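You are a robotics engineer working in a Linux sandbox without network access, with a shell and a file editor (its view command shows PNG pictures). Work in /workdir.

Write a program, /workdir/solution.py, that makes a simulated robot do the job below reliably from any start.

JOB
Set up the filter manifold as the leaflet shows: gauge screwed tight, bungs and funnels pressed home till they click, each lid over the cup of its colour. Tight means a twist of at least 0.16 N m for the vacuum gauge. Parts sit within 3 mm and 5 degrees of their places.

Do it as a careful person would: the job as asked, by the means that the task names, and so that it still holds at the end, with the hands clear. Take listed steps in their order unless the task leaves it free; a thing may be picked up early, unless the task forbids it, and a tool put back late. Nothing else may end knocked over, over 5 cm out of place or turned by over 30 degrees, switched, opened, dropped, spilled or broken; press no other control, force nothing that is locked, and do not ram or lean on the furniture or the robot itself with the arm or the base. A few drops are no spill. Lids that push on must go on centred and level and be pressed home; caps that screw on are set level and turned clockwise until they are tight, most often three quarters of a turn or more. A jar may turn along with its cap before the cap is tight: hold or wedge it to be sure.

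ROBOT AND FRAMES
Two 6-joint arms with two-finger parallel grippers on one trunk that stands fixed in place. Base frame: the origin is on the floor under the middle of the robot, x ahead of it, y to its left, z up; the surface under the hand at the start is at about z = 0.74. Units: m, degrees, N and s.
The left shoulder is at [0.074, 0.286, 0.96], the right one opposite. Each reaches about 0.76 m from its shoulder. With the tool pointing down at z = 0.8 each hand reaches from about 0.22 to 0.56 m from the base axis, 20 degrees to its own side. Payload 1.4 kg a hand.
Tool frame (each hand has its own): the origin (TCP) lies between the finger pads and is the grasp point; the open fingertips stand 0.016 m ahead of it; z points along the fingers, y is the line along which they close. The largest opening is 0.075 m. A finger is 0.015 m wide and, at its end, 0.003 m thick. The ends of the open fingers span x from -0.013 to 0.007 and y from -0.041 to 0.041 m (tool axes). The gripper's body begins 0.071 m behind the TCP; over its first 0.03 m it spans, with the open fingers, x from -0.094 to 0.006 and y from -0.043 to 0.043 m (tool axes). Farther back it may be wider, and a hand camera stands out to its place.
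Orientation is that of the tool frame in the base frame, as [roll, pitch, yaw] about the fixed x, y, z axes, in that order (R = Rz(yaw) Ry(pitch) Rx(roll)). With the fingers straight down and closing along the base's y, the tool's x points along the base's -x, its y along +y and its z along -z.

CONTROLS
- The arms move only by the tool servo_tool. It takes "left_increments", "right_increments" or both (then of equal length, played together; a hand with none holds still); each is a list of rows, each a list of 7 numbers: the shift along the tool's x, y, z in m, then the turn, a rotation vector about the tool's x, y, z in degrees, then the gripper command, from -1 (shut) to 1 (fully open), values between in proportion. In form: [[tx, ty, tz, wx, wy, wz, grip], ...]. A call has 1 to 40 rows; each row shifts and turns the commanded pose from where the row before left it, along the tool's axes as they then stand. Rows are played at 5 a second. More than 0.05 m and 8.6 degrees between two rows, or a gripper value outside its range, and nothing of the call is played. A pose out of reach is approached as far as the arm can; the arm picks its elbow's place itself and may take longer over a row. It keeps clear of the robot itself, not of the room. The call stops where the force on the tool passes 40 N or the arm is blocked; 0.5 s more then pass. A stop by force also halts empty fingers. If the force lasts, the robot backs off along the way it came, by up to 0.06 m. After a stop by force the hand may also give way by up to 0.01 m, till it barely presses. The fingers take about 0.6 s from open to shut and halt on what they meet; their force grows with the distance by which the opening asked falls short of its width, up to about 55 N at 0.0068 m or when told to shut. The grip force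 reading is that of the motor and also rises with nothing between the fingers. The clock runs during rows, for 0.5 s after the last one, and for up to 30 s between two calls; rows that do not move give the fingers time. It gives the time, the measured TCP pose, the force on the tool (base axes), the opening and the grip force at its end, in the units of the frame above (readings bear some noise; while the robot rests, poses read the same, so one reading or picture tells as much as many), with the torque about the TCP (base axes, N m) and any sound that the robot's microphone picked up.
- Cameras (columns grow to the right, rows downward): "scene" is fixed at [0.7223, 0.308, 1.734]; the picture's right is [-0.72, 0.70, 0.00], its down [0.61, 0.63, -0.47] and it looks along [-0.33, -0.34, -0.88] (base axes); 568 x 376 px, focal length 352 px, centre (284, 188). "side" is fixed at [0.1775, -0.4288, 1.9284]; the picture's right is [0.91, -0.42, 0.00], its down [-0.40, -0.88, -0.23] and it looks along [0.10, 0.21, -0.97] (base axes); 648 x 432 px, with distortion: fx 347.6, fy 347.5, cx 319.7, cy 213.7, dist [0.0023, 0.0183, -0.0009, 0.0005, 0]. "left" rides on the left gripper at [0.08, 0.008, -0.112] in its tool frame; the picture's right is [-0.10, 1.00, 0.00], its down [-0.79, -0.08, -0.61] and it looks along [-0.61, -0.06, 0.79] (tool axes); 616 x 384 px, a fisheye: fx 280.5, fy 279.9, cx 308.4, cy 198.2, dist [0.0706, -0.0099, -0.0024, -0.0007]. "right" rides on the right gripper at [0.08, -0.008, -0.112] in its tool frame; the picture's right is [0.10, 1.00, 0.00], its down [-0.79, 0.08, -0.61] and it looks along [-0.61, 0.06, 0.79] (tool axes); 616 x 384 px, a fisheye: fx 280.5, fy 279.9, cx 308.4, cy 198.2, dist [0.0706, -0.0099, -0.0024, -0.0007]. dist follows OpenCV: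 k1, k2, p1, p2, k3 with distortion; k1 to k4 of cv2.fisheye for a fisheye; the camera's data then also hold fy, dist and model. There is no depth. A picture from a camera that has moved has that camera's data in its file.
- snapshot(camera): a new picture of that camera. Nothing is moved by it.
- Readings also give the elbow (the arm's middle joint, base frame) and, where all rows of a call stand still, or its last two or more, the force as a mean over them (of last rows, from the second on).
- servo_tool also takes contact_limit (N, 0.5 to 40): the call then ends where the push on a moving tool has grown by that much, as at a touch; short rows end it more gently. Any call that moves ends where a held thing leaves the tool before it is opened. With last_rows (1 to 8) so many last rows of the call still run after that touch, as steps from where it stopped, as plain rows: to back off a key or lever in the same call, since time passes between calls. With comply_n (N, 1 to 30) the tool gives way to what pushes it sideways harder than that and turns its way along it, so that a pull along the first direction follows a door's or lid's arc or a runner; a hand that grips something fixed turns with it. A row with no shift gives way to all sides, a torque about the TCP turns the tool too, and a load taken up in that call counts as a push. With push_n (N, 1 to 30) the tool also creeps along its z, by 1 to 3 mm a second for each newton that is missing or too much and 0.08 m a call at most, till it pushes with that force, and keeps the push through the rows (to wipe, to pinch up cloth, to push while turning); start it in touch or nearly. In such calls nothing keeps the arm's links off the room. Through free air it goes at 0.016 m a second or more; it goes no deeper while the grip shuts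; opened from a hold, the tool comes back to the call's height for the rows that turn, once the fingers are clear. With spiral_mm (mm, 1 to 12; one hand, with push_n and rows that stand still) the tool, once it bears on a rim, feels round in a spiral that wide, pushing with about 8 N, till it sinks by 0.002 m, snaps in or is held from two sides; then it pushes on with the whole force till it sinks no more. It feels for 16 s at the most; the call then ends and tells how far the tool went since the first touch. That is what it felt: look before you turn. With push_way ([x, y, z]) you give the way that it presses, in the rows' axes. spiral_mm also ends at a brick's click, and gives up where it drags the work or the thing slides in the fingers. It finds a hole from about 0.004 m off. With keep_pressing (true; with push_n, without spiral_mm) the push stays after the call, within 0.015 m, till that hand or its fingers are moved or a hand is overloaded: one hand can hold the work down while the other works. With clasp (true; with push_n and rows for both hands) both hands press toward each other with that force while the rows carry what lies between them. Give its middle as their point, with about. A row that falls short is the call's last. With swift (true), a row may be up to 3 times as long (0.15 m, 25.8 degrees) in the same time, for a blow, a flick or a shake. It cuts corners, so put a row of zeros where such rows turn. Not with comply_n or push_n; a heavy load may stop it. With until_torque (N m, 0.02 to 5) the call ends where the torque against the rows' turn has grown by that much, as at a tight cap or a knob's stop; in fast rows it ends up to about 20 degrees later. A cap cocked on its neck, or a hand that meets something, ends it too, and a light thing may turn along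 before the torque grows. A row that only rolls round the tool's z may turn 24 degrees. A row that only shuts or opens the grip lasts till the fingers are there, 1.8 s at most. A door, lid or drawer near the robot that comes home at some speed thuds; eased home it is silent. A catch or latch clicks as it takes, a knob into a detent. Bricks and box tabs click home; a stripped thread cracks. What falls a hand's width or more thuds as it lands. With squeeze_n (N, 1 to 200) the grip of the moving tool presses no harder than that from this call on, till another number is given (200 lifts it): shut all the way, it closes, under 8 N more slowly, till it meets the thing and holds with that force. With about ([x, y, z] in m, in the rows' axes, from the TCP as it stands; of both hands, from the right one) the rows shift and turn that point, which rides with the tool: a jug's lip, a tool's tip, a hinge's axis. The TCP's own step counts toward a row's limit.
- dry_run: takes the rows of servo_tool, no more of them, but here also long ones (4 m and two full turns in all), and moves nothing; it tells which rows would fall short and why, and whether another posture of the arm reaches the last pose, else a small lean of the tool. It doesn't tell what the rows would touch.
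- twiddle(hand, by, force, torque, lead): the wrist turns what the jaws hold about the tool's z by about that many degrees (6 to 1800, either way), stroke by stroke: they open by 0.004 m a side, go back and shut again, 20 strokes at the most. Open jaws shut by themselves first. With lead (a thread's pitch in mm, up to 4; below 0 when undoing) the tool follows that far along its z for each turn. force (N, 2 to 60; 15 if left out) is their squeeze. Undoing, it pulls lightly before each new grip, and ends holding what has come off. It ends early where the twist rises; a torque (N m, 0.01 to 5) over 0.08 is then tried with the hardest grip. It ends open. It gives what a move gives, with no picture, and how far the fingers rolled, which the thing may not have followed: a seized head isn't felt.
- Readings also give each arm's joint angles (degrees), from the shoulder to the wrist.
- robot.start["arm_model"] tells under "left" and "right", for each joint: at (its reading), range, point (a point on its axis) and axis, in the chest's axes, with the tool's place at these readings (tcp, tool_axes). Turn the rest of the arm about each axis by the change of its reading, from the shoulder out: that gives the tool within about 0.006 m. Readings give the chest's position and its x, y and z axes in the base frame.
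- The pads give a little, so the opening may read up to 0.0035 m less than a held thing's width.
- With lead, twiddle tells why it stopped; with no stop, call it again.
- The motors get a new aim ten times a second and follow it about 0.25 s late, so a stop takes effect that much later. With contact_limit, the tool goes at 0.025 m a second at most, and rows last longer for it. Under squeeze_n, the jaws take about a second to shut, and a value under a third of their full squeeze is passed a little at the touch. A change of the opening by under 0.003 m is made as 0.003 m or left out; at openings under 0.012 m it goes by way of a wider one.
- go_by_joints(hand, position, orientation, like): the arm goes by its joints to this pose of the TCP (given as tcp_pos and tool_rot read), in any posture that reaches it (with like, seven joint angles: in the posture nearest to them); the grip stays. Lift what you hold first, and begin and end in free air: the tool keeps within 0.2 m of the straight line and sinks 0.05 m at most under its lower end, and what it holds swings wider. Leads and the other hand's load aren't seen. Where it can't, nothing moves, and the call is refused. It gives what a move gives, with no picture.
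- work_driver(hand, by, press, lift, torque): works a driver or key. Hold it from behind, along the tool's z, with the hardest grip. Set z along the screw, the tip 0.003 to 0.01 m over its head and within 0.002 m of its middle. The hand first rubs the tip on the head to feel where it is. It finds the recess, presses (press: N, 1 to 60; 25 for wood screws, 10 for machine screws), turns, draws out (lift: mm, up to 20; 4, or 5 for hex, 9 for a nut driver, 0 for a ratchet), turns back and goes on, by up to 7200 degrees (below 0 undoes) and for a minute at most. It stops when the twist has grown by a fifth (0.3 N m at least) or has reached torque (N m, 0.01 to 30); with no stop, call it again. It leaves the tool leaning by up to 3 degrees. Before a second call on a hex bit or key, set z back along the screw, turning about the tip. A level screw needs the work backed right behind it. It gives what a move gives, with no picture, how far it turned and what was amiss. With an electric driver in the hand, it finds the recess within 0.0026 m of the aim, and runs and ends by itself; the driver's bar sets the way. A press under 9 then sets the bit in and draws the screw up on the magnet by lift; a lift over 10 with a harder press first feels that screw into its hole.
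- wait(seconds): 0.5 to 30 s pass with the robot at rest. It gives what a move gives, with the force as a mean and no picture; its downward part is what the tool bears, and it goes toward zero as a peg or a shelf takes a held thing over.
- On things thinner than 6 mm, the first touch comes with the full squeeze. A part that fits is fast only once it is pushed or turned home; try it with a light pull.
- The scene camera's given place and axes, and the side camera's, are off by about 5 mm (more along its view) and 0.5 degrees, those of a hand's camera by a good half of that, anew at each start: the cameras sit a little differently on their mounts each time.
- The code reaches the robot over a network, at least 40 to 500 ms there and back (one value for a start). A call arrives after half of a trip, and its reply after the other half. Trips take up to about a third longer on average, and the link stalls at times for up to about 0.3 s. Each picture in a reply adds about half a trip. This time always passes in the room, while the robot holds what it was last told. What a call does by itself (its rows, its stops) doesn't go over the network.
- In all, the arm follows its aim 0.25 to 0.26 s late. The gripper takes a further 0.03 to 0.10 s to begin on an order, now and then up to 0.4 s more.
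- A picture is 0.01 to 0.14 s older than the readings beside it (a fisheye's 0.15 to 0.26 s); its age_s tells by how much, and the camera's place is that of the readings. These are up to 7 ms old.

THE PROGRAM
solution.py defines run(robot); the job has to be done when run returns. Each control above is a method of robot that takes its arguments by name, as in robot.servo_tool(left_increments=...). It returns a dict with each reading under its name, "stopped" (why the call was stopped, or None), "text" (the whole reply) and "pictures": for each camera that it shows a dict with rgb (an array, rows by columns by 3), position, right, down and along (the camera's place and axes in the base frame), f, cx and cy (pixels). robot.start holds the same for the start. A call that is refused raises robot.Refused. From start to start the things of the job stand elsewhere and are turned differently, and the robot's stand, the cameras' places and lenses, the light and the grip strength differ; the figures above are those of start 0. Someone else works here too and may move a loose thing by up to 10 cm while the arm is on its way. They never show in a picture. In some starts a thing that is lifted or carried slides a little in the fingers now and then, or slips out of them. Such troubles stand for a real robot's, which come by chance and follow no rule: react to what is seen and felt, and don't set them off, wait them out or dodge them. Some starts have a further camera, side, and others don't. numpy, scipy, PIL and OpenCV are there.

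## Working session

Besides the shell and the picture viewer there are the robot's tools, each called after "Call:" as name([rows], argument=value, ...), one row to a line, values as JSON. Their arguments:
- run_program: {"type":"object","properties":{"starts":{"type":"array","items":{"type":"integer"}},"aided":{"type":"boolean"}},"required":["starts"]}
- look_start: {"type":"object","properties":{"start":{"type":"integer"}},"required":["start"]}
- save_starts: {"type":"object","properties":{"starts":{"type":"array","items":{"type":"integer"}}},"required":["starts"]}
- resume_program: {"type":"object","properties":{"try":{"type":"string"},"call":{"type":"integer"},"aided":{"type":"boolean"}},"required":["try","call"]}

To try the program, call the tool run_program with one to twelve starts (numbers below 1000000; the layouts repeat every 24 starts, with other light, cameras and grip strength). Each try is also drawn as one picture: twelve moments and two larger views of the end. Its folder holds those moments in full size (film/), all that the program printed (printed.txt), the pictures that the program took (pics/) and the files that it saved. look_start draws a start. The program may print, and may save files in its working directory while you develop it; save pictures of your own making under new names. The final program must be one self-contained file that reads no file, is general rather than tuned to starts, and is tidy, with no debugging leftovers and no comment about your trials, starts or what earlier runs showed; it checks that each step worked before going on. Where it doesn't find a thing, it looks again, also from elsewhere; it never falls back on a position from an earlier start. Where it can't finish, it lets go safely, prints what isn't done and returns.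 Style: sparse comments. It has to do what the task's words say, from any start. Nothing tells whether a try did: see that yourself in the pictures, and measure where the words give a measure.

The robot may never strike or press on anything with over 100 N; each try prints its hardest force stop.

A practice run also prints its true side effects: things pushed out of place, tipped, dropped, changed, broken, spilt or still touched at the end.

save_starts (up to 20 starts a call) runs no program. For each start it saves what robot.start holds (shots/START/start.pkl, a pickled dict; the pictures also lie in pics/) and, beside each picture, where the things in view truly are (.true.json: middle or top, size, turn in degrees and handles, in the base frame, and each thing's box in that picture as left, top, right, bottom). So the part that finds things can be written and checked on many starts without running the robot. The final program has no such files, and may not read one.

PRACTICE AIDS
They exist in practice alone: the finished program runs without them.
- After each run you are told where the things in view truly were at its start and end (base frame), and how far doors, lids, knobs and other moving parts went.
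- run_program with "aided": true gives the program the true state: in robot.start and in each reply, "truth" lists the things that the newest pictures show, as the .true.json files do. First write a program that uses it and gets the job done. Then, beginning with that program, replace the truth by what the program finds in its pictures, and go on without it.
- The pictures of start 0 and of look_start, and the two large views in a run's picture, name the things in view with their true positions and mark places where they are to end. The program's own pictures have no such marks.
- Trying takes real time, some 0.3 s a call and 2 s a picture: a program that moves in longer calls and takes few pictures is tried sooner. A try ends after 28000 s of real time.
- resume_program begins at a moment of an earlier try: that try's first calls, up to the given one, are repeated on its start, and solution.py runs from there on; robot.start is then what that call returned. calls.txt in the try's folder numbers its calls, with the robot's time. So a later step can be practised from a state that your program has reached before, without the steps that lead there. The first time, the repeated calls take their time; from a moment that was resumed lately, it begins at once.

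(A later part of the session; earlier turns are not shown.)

View /workdir/view/m1.png

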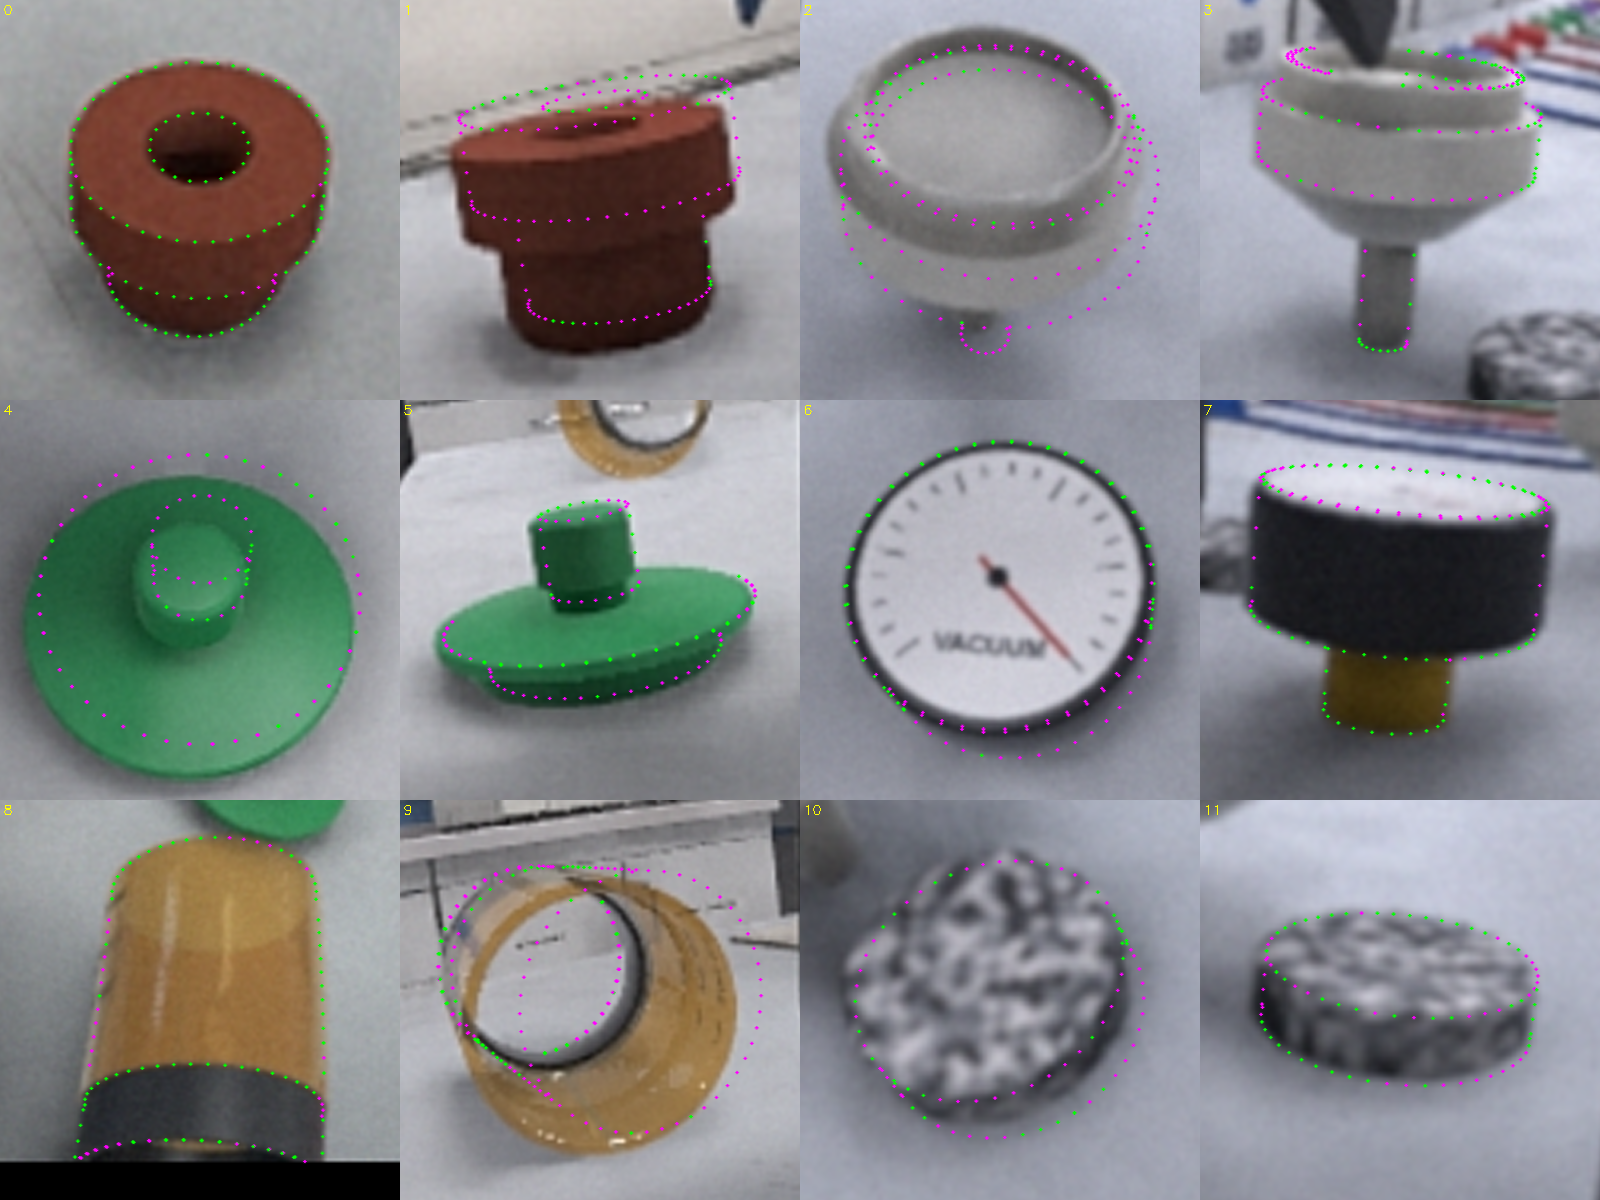

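```bash
cd /workdir; ls -la . src dev runs; cat src/a_geom.py
```

```text
.:
total 44
drwxr-xr-x  9 agent agent 4096 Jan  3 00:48 .
drwxr-xr-x 22 root  root  4096 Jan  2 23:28 ..
drwxr-xr-x  2 agent agent 4096 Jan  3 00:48 dev
drwxr-xr-x  2 agent agent 4096 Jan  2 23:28 pics
drwxr-xr-x  9 agent agent 4096 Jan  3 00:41 runs
drwxr-xr-x 26 agent agent 4096 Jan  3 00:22 shots
-rw-r--r--  1 agent agent 5998 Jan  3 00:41 solution.py
drwxr-xr-x  2 agent agent 4096 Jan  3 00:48 src
drwxr-xr-x  3 agent agent 4096 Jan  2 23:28 start0
drwxr-xr-x  2 agent agent 4096 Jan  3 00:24 view

dev:
total 1532
drwxr-xr-x 2 agent agent   4096 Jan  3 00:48 .
drwxr-xr-x 9 agent agent   4096 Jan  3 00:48 ..
-rw-r--r-- 1 agent agent   1451 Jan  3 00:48 G.pkl
-rw-r--r-- 1 agent agent   1180 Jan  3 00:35 an0.py
-rw-r--r-- 1 agent agent   2509 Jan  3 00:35 an1.py
-rw-r--r-- 1 agent agent   2453 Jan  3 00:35 an2.py
-rw-r--r-- 1 agent agent   4368 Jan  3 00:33 ba0.py
-rw-r--r-- 1 agent agent 488736 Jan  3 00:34 ba_004_start0.pkl
-rw-r--r-- 1 agent agent 488736 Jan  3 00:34 ba_004_start6.pkl
-rw-r--r-- 1 agent agent 488736 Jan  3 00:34 ba_004_start7.pkl
-rw-r--r-- 1 agent agent   4401 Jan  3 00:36 base0.py
-rw-r--r-- 1 agent agent   1854 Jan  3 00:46 cal0.py
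-rw-r--r-- 1 agent agent   1167 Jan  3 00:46 carve.py
-rw-r--r-- 1 agent agent   7523 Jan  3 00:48 geo.py
-rw-r--r-- 1 agent agent    770 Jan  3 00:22 kin.py
-rw-r--r-- 1 agent agent    927 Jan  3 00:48 lib.py
-rw-r--r-- 1 agent agent    319 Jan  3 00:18 lst.py
-rw-r--r-- 1 agent agent    755 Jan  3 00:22 mont.py
-rw-r--r-- 1 agent agent    427 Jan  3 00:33 t1.py
-rw-r--r-- 1 agent agent    225 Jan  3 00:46 t2.py
-rw-r--r-- 1 agent agent    833 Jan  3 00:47 t3.py
-rw-r--r-- 1 agent agent    752 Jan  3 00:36 tri.py
-rw-r--r-- 1 agent agent   2409 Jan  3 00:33 vis0.py

runs:
total 36
drwxr-xr-x 9 agent agent 4096 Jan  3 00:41 .
drwxr-xr-x 9 agent agent 4096 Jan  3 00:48 ..
drwxr-xr-x 4 agent agent 4096 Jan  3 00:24 003_start0
drwxr-xr-x 4 agent agent 4096 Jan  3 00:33 004_start0
drwxr-xr-x 4 agent agent 4096 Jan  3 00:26 004_start1
drwxr-xr-x 4 agent agent 4096 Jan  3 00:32 004_start6
drwxr-xr-x 4 agent agent 4096 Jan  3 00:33 004_start7
drwxr-xr-x 4 agent agent 4096 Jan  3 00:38 005_start48
drwxr-xr-x 4 agent agent 4096 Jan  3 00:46 006_start0

src:
total 32
drwxr-xr-x 2 agent agent 4096 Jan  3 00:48 .
drwxr-xr-x 9 agent agent 4096 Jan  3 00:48 ..
-rw-r--r-- 1 agent agent 4221 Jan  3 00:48 a_geom.py
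-rw-r--r-- 1 agent agent 5618 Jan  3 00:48 b_body.py
-rw-r--r-- 1 agent agent 5673 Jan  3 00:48 c_view.py
"""Sets up the filter manifold: gauge, bungs, supports, discs, funnels, lids."""
import cv2
import numpy as np
import scipy.sparse as sparse
from scipy.sparse.csgraph import connected_components
from scipy.spatial import ConvexHull
from scipy.spatial.transform import Rotation

TABLE = 0.74
X, Y, Z = np.eye(3)
SIDE = {"left": 1, "right": -1}
OTHER = {"left": "right", "right": "left"}
OPEN = 0.075


# ---------------------------------------------------------------- geometry

def norm(v):
    return np.linalg.norm(v, axis=-1)


def unit(v):
    return v / (norm(v)[..., None] + 1e-12)


def flat(v):
    return np.asarray(v) * [1, 1, 0]


def spin(vector):
    return Rotation.from_rotvec(vector).as_matrix()


def rotvec(matrix):
    return Rotation.from_matrix(matrix).as_rotvec()


def turn(axis, degrees):
    """Rotation about coordinate axis 0, 1 or 2, for any array of angles."""
    a = np.radians(degrees)
    i, j = (axis + 1) % 3, (axis + 2) % 3
    R = np.zeros(np.shape(a) + (3, 3))
    R[..., axis, axis] = 1
    R[..., i, i] = R[..., j, j] = np.cos(a)
    R[..., j, i] = np.sin(a)
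    R[..., i, j] = -R[..., j, i]
    return R


def skew(v):
    return np.cross(np.eye(3), np.asarray(v)[..., None, :])


def angle(a, b):
    return np.degrees(np.arctan2(norm(np.cross(a, b)), np.sum(a * b, -1)))


def heading(v):
    return np.degrees(np.arctan2(v[..., 1], v[..., 0]))


def align(a, b):
    """The least rotation that takes direction a to b."""
    return spin(unit(np.cross(a, b)) * np.radians(angle(a, b)))


def tool(yaw, pitch):
    """Fingers down, leaning by pitch toward yaw; the camera trails behind."""
    return turn(2, yaw) @ turn(1, 180 - np.asarray(pitch))


# ---------------------------------------------------------------- kinematics

UPPER, FORE, FORE_BEND = 0.264, np.hypot(0.245, 0.06), np.arctan2(0.06, 0.245)
WRIST, TCP_OFFSET = 0.074, np.array([0.044, 0, 0.1663])
LOW = np.array([-148, -88, 2, -88, 2, -118])
HIGH = np.array([173, 118, 175, 88, 178, 118])


def shoulder(hand):
    return np.array([0.06, 0.3 * SIDE[hand], 0.96])


def chain(hand, q):
    """Tool pose, then a point on each joint's axis and these axes."""
    s = SIDE[hand]
    base = turn(2, -s * q[..., 0])
    out, across = base[..., 0], base[..., 1]
    slope = q[..., 1] + q[..., 2] - 90
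    upper, fore = np.radians(q[..., 1, None]), np.radians(slope[..., None]) - FORE_BEND
    wrist = base @ turn(1, slope + q[..., 3])
    R = wrist @ turn(2, s * (q[..., 4] - 90)) @ turn(0, -s * q[..., 5]) @ turn(1, 90)
    p1 = shoulder(hand) + 0.02 * out
    p2 = p1 + UPPER * (np.sin(upper) * out + np.cos(upper) * Z)
    p3 = p2 + FORE * (np.cos(fore) * out - np.sin(fore) * Z)
    p4 = p3 + WRIST * wrist[..., 0]
    points = np.stack([p1 - 0.02 * out, p1, p2, p3, p4, p4], -2)
    axes = np.stack([-s * base[..., 2], across, across, across, s * wrist[..., 2], -s * R[..., 2]], -2)
    return p4 + R @ TCP_OFFSET, R, points, axes


def fk(hand, q):
    return chain(hand, q)[:2]


def ik(hand, p, R):
    """Joint angles and their margin to the limits in degrees (below 0: out of reach)."""
    s = SIDE[hand]
    w = p - R @ TCP_OFFSET - shoulder(hand)
    yaw = np.arctan2(w[..., 1], w[..., 0])
    across = np.cos(yaw)[..., None] * R[..., 1, :] - np.sin(yaw)[..., None] * R[..., 0, :]
    pitch = np.arctan2(-R[..., 2, 2], np.cos(yaw) * R[..., 0, 2] + np.sin(yaw) * R[..., 1, 2])
    pitch = np.where(pitch < -np.pi / 2, pitch + 2 * np.pi, pitch)
    r = np.hypot(w[..., 0], w[..., 1]) - 0.02 - WRIST * np.cos(pitch)
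    z = w[..., 2] + WRIST * np.sin(pitch)
    stretch = (r * r + z * z - UPPER ** 2 - FORE ** 2) / (2 * UPPER * FORE)
    bend = np.arccos(np.clip(stretch, -1, 1))
    lean = np.arctan2(r, z) - np.arctan2(FORE * np.sin(bend), UPPER + FORE * np.cos(bend))
    elbow = bend + FORE_BEND
    q = np.degrees(np.stack([-s * yaw, lean, elbow, pitch - lean - elbow + np.pi / 2,
                             np.pi / 2 + s * np.arcsin(np.clip(across[..., 2], -1, 1)),
                             -s * np.arctan2(across[..., 0], across[..., 1])], -1))
    margin = np.minimum(np.minimum(q - LOW, HIGH - q).min(-1), np.degrees(bend) / 2)
    return q, np.where(stretch > 1, 100 * (1 - stretch), margin)
```

```bash
cd /workdir; cat src/b_body.py src/c_view.py
```

```text
# ---------------------------------------------------------------- shapes

class Shape:
    """Tubes (x, inner radius, outer radius, foot, top) and convex blocks, in mm.

    Rings (x, radius, z), walls (x, radius, foot, top) and the blocks' edges are what a picture shows.
    """

    def __init__(self, tubes=(), rings=(), walls=(), blocks=(), plain_blocks=()):
        self.tubes = np.reshape(tubes, (-1, 5)) / 1000
        self.rings = np.reshape(rings, (-1, 3)) / 1000
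        self.walls = np.reshape(walls, (-1, 4)) / 1000
        self.blocks, lines = [], []
        corners = [[x + s * r, s * r, z] for x, _, r, *ends in self.tubes for s, z in zip((-1, 1), ends)]
        for n, block in enumerate([*blocks, *plain_blocks]):
            hull = ConvexHull(np.array(block) / 1000)
            corners += hull.points.tolist()
            self.blocks.append(np.unique(hull.equations.round(6), axis=0))
            if n < len(blocks):
                lines += [hull.points[list(pair)] for pair in sorted(creases(hull))]
        lines = np.reshape(lines, (-1, 2, 3))
        share = np.linspace(0.2, 0.8, 4)[:, None, None]
        self.line_points = (lines[:, 0] + share * (lines[:, 1] - lines[:, 0])).reshape(-1, 3)
        self.line_tangents = np.tile(unit(lines[:, 1] - lines[:, 0]), (4, 1))
        self.low, self.high = np.min(corners, 0), np.max(corners, 0)
        self.middle, self.size = (self.low + self.high) / 2, norm(self.high - self.low) / 2


def creases(hull):
    return {tuple(sorted(np.delete(hull.simplices[i], k)))
            for i, near in enumerate(hull.neighbors) for k, j in enumerate(near)
            if hull.equations[i, :3] @ hull.equations[j, :3] < 0.99}


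def box(xs, ys, zs):
    return [(x, y, z) for x in xs for y in ys for z in zs]


def prism(xs, profile):
    return [(x, y, z) for x in xs for y, z in profile]


class Body:
    """A shape at a pose; a round part's origin is the middle of its foot."""

    def __init__(self, kind, p, R, colour=None, shape=None):
        self.kind, self.p, self.R, self.colour = kind, np.array(p, float), np.array(R, float), colour
        self.shape = shape or SHAPES[kind]
        self.quality = 0.0

    def at(self, p, R=None):
        return Body(self.kind, p, self.R if R is None else R, self.colour, self.shape)

    @property
    def axis(self):
        return self.R[:, 2]

    @property
    def middle(self):
        return self.p + self.R @ self.shape.middle

    @property
    def top(self):
        return self.p + self.axis * self.shape.high[2]

    def move(self, shift, rotation=np.eye(3), pivot=0.0):
        self.p, self.R = rotation @ (self.p - pivot) + pivot + shift, rotation @ self.R

    def edges(self, eye):
        shape, eye = self.shape, (eye - self.p) @ self.R
        points, tangents = [shape.line_points], [shape.line_tangents]
        for x, r, z in shape.rings:
            spokes = turn(2, np.linspace(0, 360, 48 if r > 0.012 else 20, endpoint=False))
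            points.append([x, 0, z] + r * spokes[..., 0])
            tangents.append(spokes[..., 1])
        for x, r, foot, top in shape.walls:
            away = flat(eye - x * X)
            if norm(away) > 1.05 * r:
                spread = np.degrees(np.arccos(r / norm(away)))
                heights = foot + (top - foot) * np.linspace(0.15, 0.85, 12 if top - foot > 0.03 else 4)
                for spoke in turn(2, heading(away) + np.array([-spread, spread]))[..., 0]:
                    points.append(x * X + r * spoke + heights[:, None] * Z)
                    tangents.append(np.tile(Z, (len(heights), 1)))
        return np.concatenate(points) @ self.R.T + self.p, np.concatenate(tangents) @ self.R.T

    def hides(self, points, eye, grow):
        """Which points the body, grown by some margin, hides from the eye."""
        start = (points - self.p) @ self.R
        way = (eye - points) @ self.R
        way[np.abs(way) < 1e-9] = 1e-9
        hidden = np.zeros(len(points), bool)
        if not np.any(norm(np.cross(self.shape.middle - start, unit(way))) < self.shape.size + 0.002):
            return hidden
        for x, inner, outer, foot, top in self.shape.tubes:
            ends = (np.array([[foot - grow], [top + grow]]) - start[:, 2]) / way[:, 2]
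            first, last = np.maximum(ends.min(0), 0), np.minimum(ends.max(0), 1)
            s, w = start[:, :2] - [x, 0], way[:, :2]
            nearest = np.clip(-np.sum(s * w, 1) / np.sum(w * w, 1), first, last)
            radii = norm(s + np.array([nearest, first, last])[..., None] * w)
            hidden |= (first < last) & (radii[0] < outer + grow) & (radii.max(0) > inner - grow)
        for planes in self.shape.blocks:
            rate = way @ planes[:, :3].T + 1e-12
            cross = (grow - start @ planes[:, :3].T - planes[:, 3]) / rate
            hidden |= np.where(rate < 0, cross, 0).max(1) < np.where(rate > 0, cross, 1).min(1)
        return hidden

    def distance(self, points):
        local = (points - self.p) @ self.R
        least = np.full(local.shape[:-1], np.inf)
        for x, inner, outer, foot, top in self.shape.tubes:
            r = np.hypot(local[..., 0] - x, local[..., 1])
            side = np.maximum(r - outer, inner - r) if inner else r - outer
            end = np.maximum(foot - local[..., 2], local[..., 2] - top)
            outside = np.hypot(np.maximum(side, 0), np.maximum(end, 0))
            least = np.minimum(least, outside + np.minimum(np.maximum(side, end), 0))
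        for planes in self.shape.blocks:
            least = np.minimum(least, np.max(local @ planes[:, :3].T + planes[:, 3], -1))
        return least


# ---------------------------------------------------------------- pictures and outline fitting

class View:
    """A picture with its camera's pose and lens."""

    def __init__(self, picture):
        self.rgb = np.asarray(picture["rgb"], np.uint8)
        self.p = np.array(picture["position"], float)
        u, _, v = np.linalg.svd(np.array([picture[k] for k in ("right", "down", "along")]).T)
        self.R = u @ v
        self.focal = np.array([picture["f"], picture.get("fy", picture["f"])])
        self.centre = np.array([picture["cx"], picture["cy"]])
        self.dist = np.array(picture.get("dist", np.zeros(5)), float)
        self.fisheye = picture.get("model") == "fisheye"
        self.free = np.ones(self.rgb.shape[:2], np.uint8)
        self._slopes = None

    def radius(self, theta):
        k = self.dist
        if self.fisheye:
            t = np.minimum(theta, 1.5) ** 2
            return theta * (1 + t * (k[0] + t * (k[1] + t * (k[2] + t * k[3]))))
        r = np.tan(np.minimum(theta, 1.3))
        t = np.minimum(r, 1.3) ** 2
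        return r * (1 + t * (k[0] + t * (k[1] + t * k[4])))

    def project(self, points):
        v = (points - self.p) @ self.R
        r = np.hypot(v[..., 0], v[..., 1]) + 1e-12
        return v[..., :2] * (self.radius(np.arctan2(r, v[..., 2])) / r)[..., None] * self.focal + self.centre

    def rays(self, pixels):
        xy = (pixels - self.centre) / self.focal
        table = np.linspace(0, 1.5, 600)
        theta = np.interp(norm(xy), self.radius(table), table)[..., None]
        return np.concatenate([unit(xy) * np.sin(theta), np.cos(theta)], -1) @ self.R.T

    def on_level(self, pixels, z):
        rays = self.rays(pixels)
        return self.p + rays * (z - self.p[2]) / np.minimum(rays[..., 2:], -1e-3)

    def shows(self, points):
        return sample(self.free, self.project(points), cv2.INTER_NEAREST) > 0

    def slopes(self):
        """Gradients of brightness and two colour differences, in units of their noise."""
        if self._slopes is None:
            mix = np.float32([[0.33, 0.34, 0.33], [0.8, -0.8, 0], [-0.5, -0.5, 1.0]])
            image = cv2.GaussianBlur(self.rgb.astype(np.float32) @ mix.T, (0, 0), 0.7)
            gx, gy = cv2.Scharr(image, -1, 1, 0) / 32, cv2.Scharr(image, -1, 0, 1) / 32
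            noise = 0.5 + np.percentile(norm(gx[::4, ::4])[self.free[::4, ::4] > 0], 30)
            self._slopes = gx / np.float32(noise), gy / np.float32(noise)
        return self._slopes

    def edge_strength(self, pixels, normals, how=cv2.INTER_CUBIC):
        gx, gy = (sample(g, pixels, how) for g in self.slopes())
        nx, ny = normals.astype(np.float32).T[:, :, None, None]
        across, along = gx * nx + gy * ny, gy * nx - gx * ny
        return np.sqrt(np.einsum("ijk,ijk->ij", across, across)), np.sqrt(np.einsum("ijk,ijk->ij", along, along))


def sample(image, pixels, how=cv2.INTER_LINEAR):
    shape = pixels.shape[:-1] + image.shape[2:]
    if pixels.size == 0:
        return np.zeros(shape, image.dtype)
    grid = pixels.astype(np.float32).reshape(len(pixels) if pixels.ndim > 2 else 1, -1, 2)
    return cv2.remap(image, grid, None, how).reshape(shape)


class Outline:
    """The edge points of some bodies that a view shows; they move as one rigid thing."""

    def __init__(self, view, bodies, others=()):
        self.view = view
        points, tangents = (np.concatenate(a) for a in zip(*(b.edges(view.p) for b in bodies)))
        seen = np.ones(len(points), bool)
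        for body in bodies:
            seen[seen] = ~body.hides(points[seen], view.p, -0.0004)
        self.possible = max(seen.sum(), 1)
        seen[seen] = view.shows(points[seen])
        for body in others:
            seen[seen] = ~body.hides(points[seen], view.p, 0.0012)
        self.seen = seen
        self.points, self.tangents = points[seen], tangents[seen]
        self.pixels = view.project(self.points)
        along = unit(view.project(self.points + 1e-4 * self.tangents) - self.pixels)
        self.normals = along[:, ::-1] * [1, -1]

    def scores(self, shifts):
        """How well the outline lies on edges after each shift in space."""
        pick = slice(None, None, len(self.points) // 130 + 1)
        pixels = self.view.project(self.points[pick, None] + shifts)
        across, along = self.view.edge_strength(pixels, self.normals[pick], cv2.INTER_LINEAR)
        strength = np.maximum(across - along, 0)
        return np.mean(strength / (strength + 5), 0)

    def match(self, reach):
        """Offsets along the normals to the likeliest edges, with a weight for each."""
        steps = np.arange(-reach - 0.5, reach + 0.6, 0.5)
        pixels = self.pixels[:, None] + steps[:, None] * self.normals[:, None]
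        across, along = self.view.edge_strength(pixels, self.normals)
        before, here, after = across[:, :-2], across[:, 1:-1], across[:, 2:]
        strength = np.maximum(here - along[:, 1:-1] - 0.7, 0) * ((here > before) & (here >= after))
        strength = strength / (strength + 3)
        best = np.argmax(strength * np.exp(-(steps[1:-1] / reach) ** 2), 1)
        a, b, c, weight = (v[np.arange(len(best)), best] for v in (before, here, after, strength))
        return steps[best + 1] + np.clip(0.25 * (c - a) / (2 * b - a - c + 1e-6), -0.25, 0.25), weight

    def jacobian(self, pivot):
        """Change of the offsets with a shift and with a turn about the pivot."""
        moved = self.view.project(self.points[:, None] + 1e-5 * np.eye(3)) - self.pixels[:, None]
        shift = np.einsum("nij,nj->ni", moved, self.normals) / 1e-5
        return np.concatenate([shift, np.cross(self.points - pivot, shift)], 1)
```

```bash
cd /workdir; cat dev/base0.py dev/lib.py dev/mont.py; cat dev/geo.py
```

```text
import time, pickle
import numpy as np
from scipy.spatial.transform import Rotation as Rot
SIDE={'left':1,'right':-1}
R0=np.array([[0,0,1.],[0,1,0],[-1,0,0]])
UP,FO,FA=0.264,np.hypot(.245,.06),np.arctan2(.06,.245)
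def tool(yaw,pitch):
    return Rot.from_euler('ZY',np.stack(np.broadcast_arrays(yaw,-np.asarray(pitch)),-1),degrees=True).as_matrix()@np.diag([-1.,1,-1])
def rpy(R): return Rot.from_matrix(R).as_euler('xyz',degrees=True).tolist()
def ik(h,p,R):
    s=SIDE[h]; p=np.asarray(p,float)
    w=p-0.1663*R[...,2]-0.044*R[...,0]-np.array([.06,.3*s,.96])
    psi=np.arctan2(w[...,1],w[...,0]); c,n=np.cos(psi),np.sin(psi)
    lat=-n[...,None]*R[...,0,:]+c[...,None]*R[...,1,:]
    zx=c*R[...,0,2]+n*R[...,1,2]
    beta=np.arcsin(np.clip(lat[...,2],-1,1)); th=np.arctan2(-R[...,2,2],zx)
    th=np.where(th<-np.pi/2,th+2*np.pi,th)
    gam=np.arctan2(lat[...,0],lat[...,1])
    r=np.hypot(w[...,0],w[...,1])-.02-.074*np.cos(th); z=w[...,2]+.074*np.sin(th)
    ce=(r*r+z*z-UP**2-FO**2)/(2*UP*FO); e=np.arccos(np.clip(ce,-1,1))
    q1=np.arctan2(r,z)-np.arctan2(FO*np.sin(e),UP+FO*np.cos(e))
    q3=e+FA; q4=th-(q1+q3-np.pi/2)
    q=np.degrees(np.stack([-s*psi,q1,0*q1,q3,q4,np.pi/2+s*beta,-s*gam],-1))
    lo=np.array([-148,-88,-99,2,-88,2,-118]);hi=np.array([173,118,99,175,88,178,118])
    mar=np.minimum(q-lo,hi-q).min(-1)
    mar=np.where(ce>1,-(ce-1)*100,np.minimum(mar,np.degrees(e)))
    return q,mar
def pose(r,h): return np.array(r[h+'_tcp_pos']),Rot.from_euler('xyz',r[h+'_tool_rot'],degrees=True).as_matrix()
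def rows(p0,R0_,p1,R1,grip,step=.04,ang=8):
    rv=Rot.from_matrix(R0_.T@R1).as_rotvec()
    n=int(max(1,np.ceil(np.linalg.norm(p1-p0)/step),np.ceil(np.degrees(np.linalg.norm(rv))/ang)))
    out=[];R=R0_
    for i in range(n):
        out.append([*(R.T@(p1-p0)/n).tolist(),*np.degrees(rv/n).tolist(),grip]);R=R@Rot.from_rotvec(rv/n).as_matrix()
    return out
class Rec:
    def __init__(s,robot): s.r=robot;s.log=[('start',{},robot.start)];s.Refused=robot.Refused;s.start=robot.start
    def __getattr__(s,n):
        def f(**k):
            t=time.time();r=getattr(s.r,n)(**k);s.log.append((n,k,r))
            r['stopped'] and print(len(s.log)-1,n,r['stopped']);return r
        return f
    def save(s): pickle.dump(s.log,open('log.pkl','wb'))
def fk(h,q):
    s=SIDE[h]; q=np.radians(np.asarray(q,float))
    psi,q1,tf=-s*q[...,0],q[...,1],q[...,1]+q[...,3]-np.pi/2
    th=tf+q[...,4]
    r=.02+UP*np.sin(q1)+FO*np.cos(tf-FA)+.074*np.cos(th); z=.96+UP*np.cos(q1)-FO*np.sin(tf-FA)-.074*np.sin(th)
    R=(Rot.from_euler('ZYZ',np.stack([psi,th,s*(q[...,5]-np.pi/2)],-1))*Rot.from_rotvec((-s*q[...,6])[...,None]*np.array([1.,0,0]))).as_matrix()@R0
    w=np.stack([.06+r*np.cos(psi),.3*s+r*np.sin(psi),z],-1)
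    return w+.1663*R[...,2]+.044*R[...,0],R
class Arm:
    def __init__(s,rb,h):
        s.rb,s.h,s.grip=rb,h,1
        s.p,s.R=pose(rb.start,h)
    def play(s,P,RR,**k):
        rows=[]
        for p,R in zip(P,RR):
            rows.append([*(s.R.T@(p-s.p)).tolist(),*np.degrees(Rot.from_matrix(s.R.T@R).as_rotvec()).tolist(),s.grip]);s.p,s.R=np.array(p),R
        for i in range(0,len(rows),40):
            r=s.rb.servo_tool(**{s.h+'_increments':rows[i:i+40]},**k)
        r['cmd']=(s.h,s.p,s.R); s.last=r
        return r
    def jmove(s,p,R,**k):
        q0,_=ik(s.h,s.p,s.R);q1,m=ik(s.h,p,R)
        assert m>0,(p,q1)
        for n in range(1,200):
            P,RR=fk(s.h,q0+np.linspace(0,1,n+1)[:,None]*(q1-q0))
            if np.linalg.norm(np.diff(P,axis=0),axis=1).max()<.048 and np.degrees(Rot.from_matrix(RR[:-1].transpose(0,2,1)@RR[1:]).magnitude()).max()<8.4: break
        return s.play(P[1:],RR[1:],**k)
    def lmove(s,p,R=None,step=.02,**k):
        R=s.R if R is None else R; p=np.array(p,float)
        rv=Rot.from_matrix(s.R.T@R).as_rotvec()
        n=int(max(1,np.ceil(np.linalg.norm(p-s.p)/step),np.ceil(np.degrees(np.linalg.norm(rv))/8)))
        t=np.linspace(0,1,n+1)[1:,None]
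        return s.play(s.p+t*(p-s.p),s.R@Rot.from_rotvec(t*rv).as_matrix(),**k)
    def sync(s,p,R):
        r=s.rb.go_by_joints(hand=s.h,position=list(map(float,p)),orientation=rpy(R)); s.p,s.R=np.array(p),R; s.last=r; return r
    def setgrip(s,g,**k):
        s.grip=g; return s.play([s.p],[s.R],**k)
    def park(s):
        return s.jmove(np.array([.25,.52*SIDE[s.h],1.0]),tool(45*SIDE[s.h],0))
    def snap(s): return s.rb.snapshot(camera=s.h)['pictures'][s.h]
import glob,sys,pickle,time,os
sys.path.insert(0,'/workdir/dev')
from mont import mont
for _f in sorted(glob.glob('/workdir/src/*.py')): exec(compile(open(_f).read(),_f,'exec'))
np.set_printoptions(precision=4,suppress=True,linewidth=200)
def draw(view,bodies,others=(),size=400,pad=12,pts=None):
    o=Outline(view,bodies,others); u=o.pixels if len(o.pixels) else view.project(np.array([b.middle for b in bodies]))
    lo=u.min(0)-pad; hi=u.max(0)+pad; c=(lo+hi)/2; w=max((hi-lo).max(),40); s=size/w
    M=np.array([[s,0,size/2-s*c[0]],[0,s,size/2-s*c[1]]]); im=cv2.warpAffine(view.rgb,M,(size,size),flags=cv2.INTER_CUBIC)[...,::-1].copy()
    if len(o.pixels):
        off,wt=o.match(1.5)
        for p,f,k in zip(o.pixels,off,wt): cv2.circle(im,tuple(((M@[*p,1])*16).round().astype(int).tolist()),18,(0,255,0) if abs(f)<.8 and k>.15 else (255,0,255),-1,cv2.LINE_AA,4)
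    return im[::-1,::-1].copy() if view.fisheye else im
import sys,cv2,numpy as np
def mont(files,out,cols=3,scale=1.0,labels=None):
    ims=[cv2.imread(f) if isinstance(f,str) else f for f in files]
    ims=[cv2.resize(i,None,fx=scale,fy=scale,interpolation=cv2.INTER_CUBIC) for i in ims]
    h=max(i.shape[0] for i in ims); w=max(i.shape[1] for i in ims)
    rows=(len(ims)+cols-1)//cols
    M=np.zeros((rows*h,cols*w,3),np.uint8)
    for k,i in enumerate(ims):
        r,c=divmod(k,cols); M[r*h:r*h+i.shape[0],c*w:c*w+i.shape[1]]=i
        lab=labels[k] if labels else (files[k][-32:] if isinstance(files[k],str) else str(k))
        cv2.putText(M,lab,(c*w+3,r*h+14),0,0.45,(0,255,255),1)
    cv2.imwrite(out,M)
if __name__=='__main__':
    mont(sys.argv[4:],sys.argv[1],int(sys.argv[2]),float(sys.argv[3]))
import cal0, an2, vis0, tri
from lib import *
from scipy.sparse.linalg import spsolve
G=dict(bp=14,bh=14,bR=19,bH=28,bi=7.5, ss=5.5,sc=22,s0=36,s1=48,sR=27,sl=24.3,si=21.3,sf=49,sH=56, dR=20,dH=10, lp=22.5,l0=7,l1=10,lR=29,lk=8.5,l2=14,lH=28,
 gn=10,g0=16,gR=24,gH=37,gd=22.5,gz=38, fR=28,fh=16,fi=25,ft=27.5,fH=75, c0=-135,c1=-45,c2=45,cR=18.5,ci=15,cb=19,cz0=41,cz1=56,cH=80,px=118,pr=4,pH=70,ph=58,
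 a0=-181.5,a1=-169.5,a2=143,a3=155,pw=55,pt=18,pz0=2,pz1=12,pz2=48)
if os.path.exists('/workdir/dev/G.pkl'): G.update(pickle.load(open('/workdir/dev/G.pkl','rb')))
for a in sys.argv[1:]: k,v=a.split('=');G[k]=float(v)
def shapes(G):
    g=type('G',(),G); cs=(g.c0,g.c1,g.c2); prof=[(s*y,z) for s in(-1,1) for y,z in((g.pw,g.pz0),(g.pw,g.pz1),(g.pt,g.pz2))]
    return dict(bung=Shape([(0,g.bi,g.bp,0,g.bh+1),(0,g.bi,g.bR,g.bh,g.bH)],[(0,g.bp,0),(0,g.bR,g.bh),(0,g.bR,g.bH),(0,g.bi,g.bH)],[(0,g.bp,0,g.bh),(0,g.bR,g.bh,g.bH)]),
     support=Shape([(0,0,g.ss,0,30),(0,0,14,29,37),(0,0,g.sR,g.s0,g.s1),(0,g.si,g.sl,g.s1-1,g.sH)],[(0,g.ss,0),(0,g.sR,g.s0),(0,g.sR,g.s1),(0,g.sl,g.sH),(0,g.si,g.sH),(0,g.si,g.sf)],[(0,g.ss,0,g.sc),(0,g.sR,g.s0,g.s1)]),
     disc=Shape([(0,0,g.dR,0,g.dH)],[(0,g.dR,0),(0,g.dR,g.dH)],[(0,g.dR,0,g.dH)]),
     lid=Shape([(0,0,g.lp,0,g.l0+1),(0,0,g.lR,g.l0,g.l1),(0,0,g.lk,g.l1-1,g.lH)],[(0,g.lp,0),(0,g.lR,g.l0),(0,g.lR,g.l1),(0,g.lk,g.l2),(0,g.lk,g.lH)],[(0,g.lk,g.l2,g.lH),(0,g.lp,0,g.l0)]),
     gauge=Shape([(0,0,g.gn,0,g.g0+1),(0,0,g.gR,g.g0,g.gH)],[(0,g.gn,0),(0,g.gR,g.g0),(0,g.gR,g.gH),(0,g.gd,g.gz)],[(0,g.gn,0,g.g0),(0,g.gR,g.g0,g.gH)]),
     funnel=Shape([(0,g.fi,g.fR,0,g.fh),(0,25,g.ft,g.fh-1,g.fH)],[(0,g.fR,0),(0,g.fi,0),(0,g.fR,g.fh),(0,g.ft,g.fH)],[(0,g.fR,0,g.fh),(0,g.ft,g.fh,g.fH)]),
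     manifold=Shape([(c,g.ci,g.cR,g.cz0,g.cH) for c in cs]+[(c,0,g.cb,g.cz0,g.cz1) for c in cs]+[(g.px,0,g.pr,40,g.pH),(g.px,0,8,36,g.ph)],
        [(c,r,z) for c in cs for r,z in((g.cb,g.cz0),(g.cb,g.cz1),(g.cR,g.cH),(g.ci,g.cH))]+[(g.px,g.pr,g.pH)],
        [(c,*w) for c in cs for w in((g.cb,g.cz0,g.cz1),(g.cR,g.cz1,g.cH))]+[(g.px,g.pr,g.ph,g.pH)],
        [prism((g.a0,g.a1),prof),prism((g.a2,g.a3),prof)],[prism((-170,144),[(14*np.cos(a),29+14*np.sin(a)) for a in np.arange(8)*np.pi/4])]))
SHAPES=shapes(G); import lib; lib.SHAPES=SHAPES
views=[];worlds={}
true,cam=cal0.model('004_start0')
for run in ('004_start0','004_start6','004_start7','006_start0'):
    if run[2]=='4': L,S=an2.aligned(run); S=[s for s in S if np.abs(s['q']-s['qprev']).max()>3][::2]
    else:
        L,S=vis0.load(run); S=S[:36]
        for s in S: s['c']=cam(s)
    masks=pickle.load(open(f'/workdir/dev/ba_004_{run[4:]}.pkl','rb'))['masks']; W=[]
    for t in L[0][2]['truth']:
        k=t['name'].split()[-1]; R=turn(2,t['yaw'])
        if run[2]=='6' and k=='funnel' and abs(t['centre'][1]+.169)<.01: continue
        if k=='funnel': continue
        b=Body(k,t['centre'],R); b.p[2]=.74; b.sig=.0004; b.p0=b.p.copy(); W.append(b)
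    for s in S:
        v=View(s['pic']); v.R,v.p=s['c'].R,s['c'].t.copy(); v.free=masks[s['cam']]; v.W=W; v.run=run; v.slopes(); v._slopes=tuple(g.astype(np.float16) for g in v._slopes); views.append(v)
    worlds[run]=W; del L,S
View.slopes=lambda s: s.__dict__.get('cur') or tuple(g.astype(np.float32) for g in s._slopes)
def each(vs):
    for v in vs:
        v.cur=v.slopes(); yield v; v.cur=None
def cube(r,st): g=np.arange(-r,r+1e-6,st); return np.stack(np.meshgrid(g,g,g),-1).reshape(-1,3)
for run,W in worlds.items():
    vs=[v for v in views if v.run==run]; sh=cube(.012,.002); tot=0
    for v in each(vs[::2]):
        o=Outline(v,W)
        if len(o.points)>50: tot=tot+o.scores(sh)
    d=sh[tot.argmax()]; print(run,d)
    for v in vs: v.p-=d
    for v in each(vs):
        o=Outline(v,W); sh=cube(.003,.001)
        if len(o.points)>50: v.p-=sh[o.scores(sh).argmax()]
        v.p0,v.R0=v.p.copy(),v.R.copy()
    extra=[('gauge',{'0':[.335,-.583],'6':[.39,-.37],'7':[.385,-.17]}[run[-1]],None)]
    extra+={'0':[('funnel',[.617,-.285],0),('funnel',[.73,.115],0)],'6':[('funnel',[.605,-.117],0),('funnel',[.671,.174],0)],'7':[('funnel',[.628,-.179],0),('funnel',[.308,.079],0)]}[run[-1]]
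    for k,xy,_ in extra:
        sh=cube(.04 if k=='gauge' else .002,.002); sh=sh[np.abs(sh[:,2])<1e-6]; best=(0,)
        C=[Body(k,[*xy,.74],np.eye(3))] if k=='gauge' else [Body(k,np.array([*xy,.768])-.0375*turn(2,y)[:,0],turn(2,y)@turn(1,90)) for y in range(0,360,4)]
        tot=np.zeros((len(C),len(sh)))
        for v in each(sorted([v for v in vs if v.shows(C[0].middle)],key=lambda v:norm(v.p-C[0].p))[:8]):
            for i,b in enumerate(C):
                o=Outline(v,[b])
                if len(o.points)>30: tot[i]+=o.scores(sh)
        i,j=np.unravel_index(tot.argmax(),tot.shape); b=C[i]; b.move(sh[j]); b.sig=.003; b.p0=b.p.copy(); W.append(b); print(k,b.middle,heading(b.axis))
bodies=[b for W in worlds.values() for b in W]; keys=list(G); G0=dict(G)
owner=lambda k:{'b':'bung','s':'support','d':'disc','l':'lid','g':'gauge','f':'funnel'}.get(k[0],'manifold')
fixed=dict(bH=28,sH=56,dH=10,lH=28,cH=80,a0=-181.5)
for reach in (3,3,2,1.5,1.5,1):
    SH=shapes(G); SD={k:shapes({**G,k:G[k]+.01})[owner(k)] for k in keys}
    for b in bodies: b.shape=SH[b.kind]
    n=len(keys)+3*len(bodies)+6*len(views); H=np.zeros((n,n)); g=np.zeros(n); res=[]
    for iv,v in enumerate(each(views)):
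        for b in v.W:
            if norm(b.middle-v.p)>.5 or not (b.kind=='manifold' or v.shows(b.middle)): continue
            o=Outline(v,[b],[c for c in v.W if c is not b])
            if len(o.points)<20: continue
            off,w=o.match(reach); w=w/(1+(off/(reach/2.5))**2)/.5**2; J=o.jacobian(b.middle); ks=[i for i,k in enumerate(keys) if owner(k)==b.kind]
            Js=[]
            for i in ks:
                P=Body(b.kind,b.p,b.R,shape=SD[keys[i]]).edges(v.p)[0]
                Js.append(((P[o.seen]-o.points)*J[:,:3]).sum(1)/.01 if len(P)==len(o.seen) else 0*off)
            A=np.concatenate([np.array(Js).T,J[:,[0,1,5]],-o.jacobian(v.p)],1); ib=len(keys)+3*bodies.index(b); ic=len(keys)+3*len(bodies)+6*iv
            idx=np.r_[ks,ib:ib+3,ic:ic+6]; H[np.ix_(idx,idx)]+=A.T@(A*w[:,None]); g[idx]+=A.T@(w*off); res+=list(off[w>.5])
    pr=np.r_[[1/.02 if k in fixed else 1/2 for k in keys],np.ravel([[1/b.sig,1/b.sig,20] for b in bodies]),np.tile([1/.0015]*3+[1/.006]*3,len(views))]**2
    x=np.r_[[G[k]-fixed.get(k,G0[k]) for k in keys],np.ravel([[*(b.p-b.p0)[:2],0] for b in bodies]),np.ravel([np.r_[v.p-v.p0,rotvec(v.R@v.R0.T)] for v in views])]
    d=np.linalg.solve(H+np.diag(pr),g-pr*x); print(reach,len(res),np.median(np.abs(res)))
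    for i,k in enumerate(keys): G[k]+=d[i]
    for b,e in zip(bodies,d[len(keys):].reshape(-1,3)): b.move([e[0],e[1],0],spin(Z*e[2]),b.middle)
    for v,e in zip(views,d[len(keys)+3*len(bodies):].reshape(-1,6)): v.p=v.p+e[:3]; v.R=spin(e[3:])@v.R
print({k:round(float(v),2) for k,v in G.items()}); pickle.dump(G,open('/workdir/dev/G.pkl','wb'))
SH=shapes(G); ims=[]
for b in bodies: b.shape=SH[b.kind]
for k in ('bung','support','lid','gauge','funnel','disc'):
    c=[(norm(b.middle-v.p),angle(v.p-b.middle,Z),v,b) for v in views for b in v.W if b.kind==k and v.shows(b.middle+.022*np.r_[np.eye(3),-np.eye(3)]).all()]
    for lo,hi in((0,55),(65,95)):
        _,_,v,b=min([x for x in c if lo<x[1]<hi],key=lambda x:x[0]); ims.append(draw(v,[b]))
mont(ims,'/workdir/view/m1.png',4)
vs=[v for v in views if v.run[2]=='6']; mont([draw(vs[i],vs[i].W[:1],size=1600)[500:1150] for i in(25,30)],'/workdir/view/m2.png',1)
```

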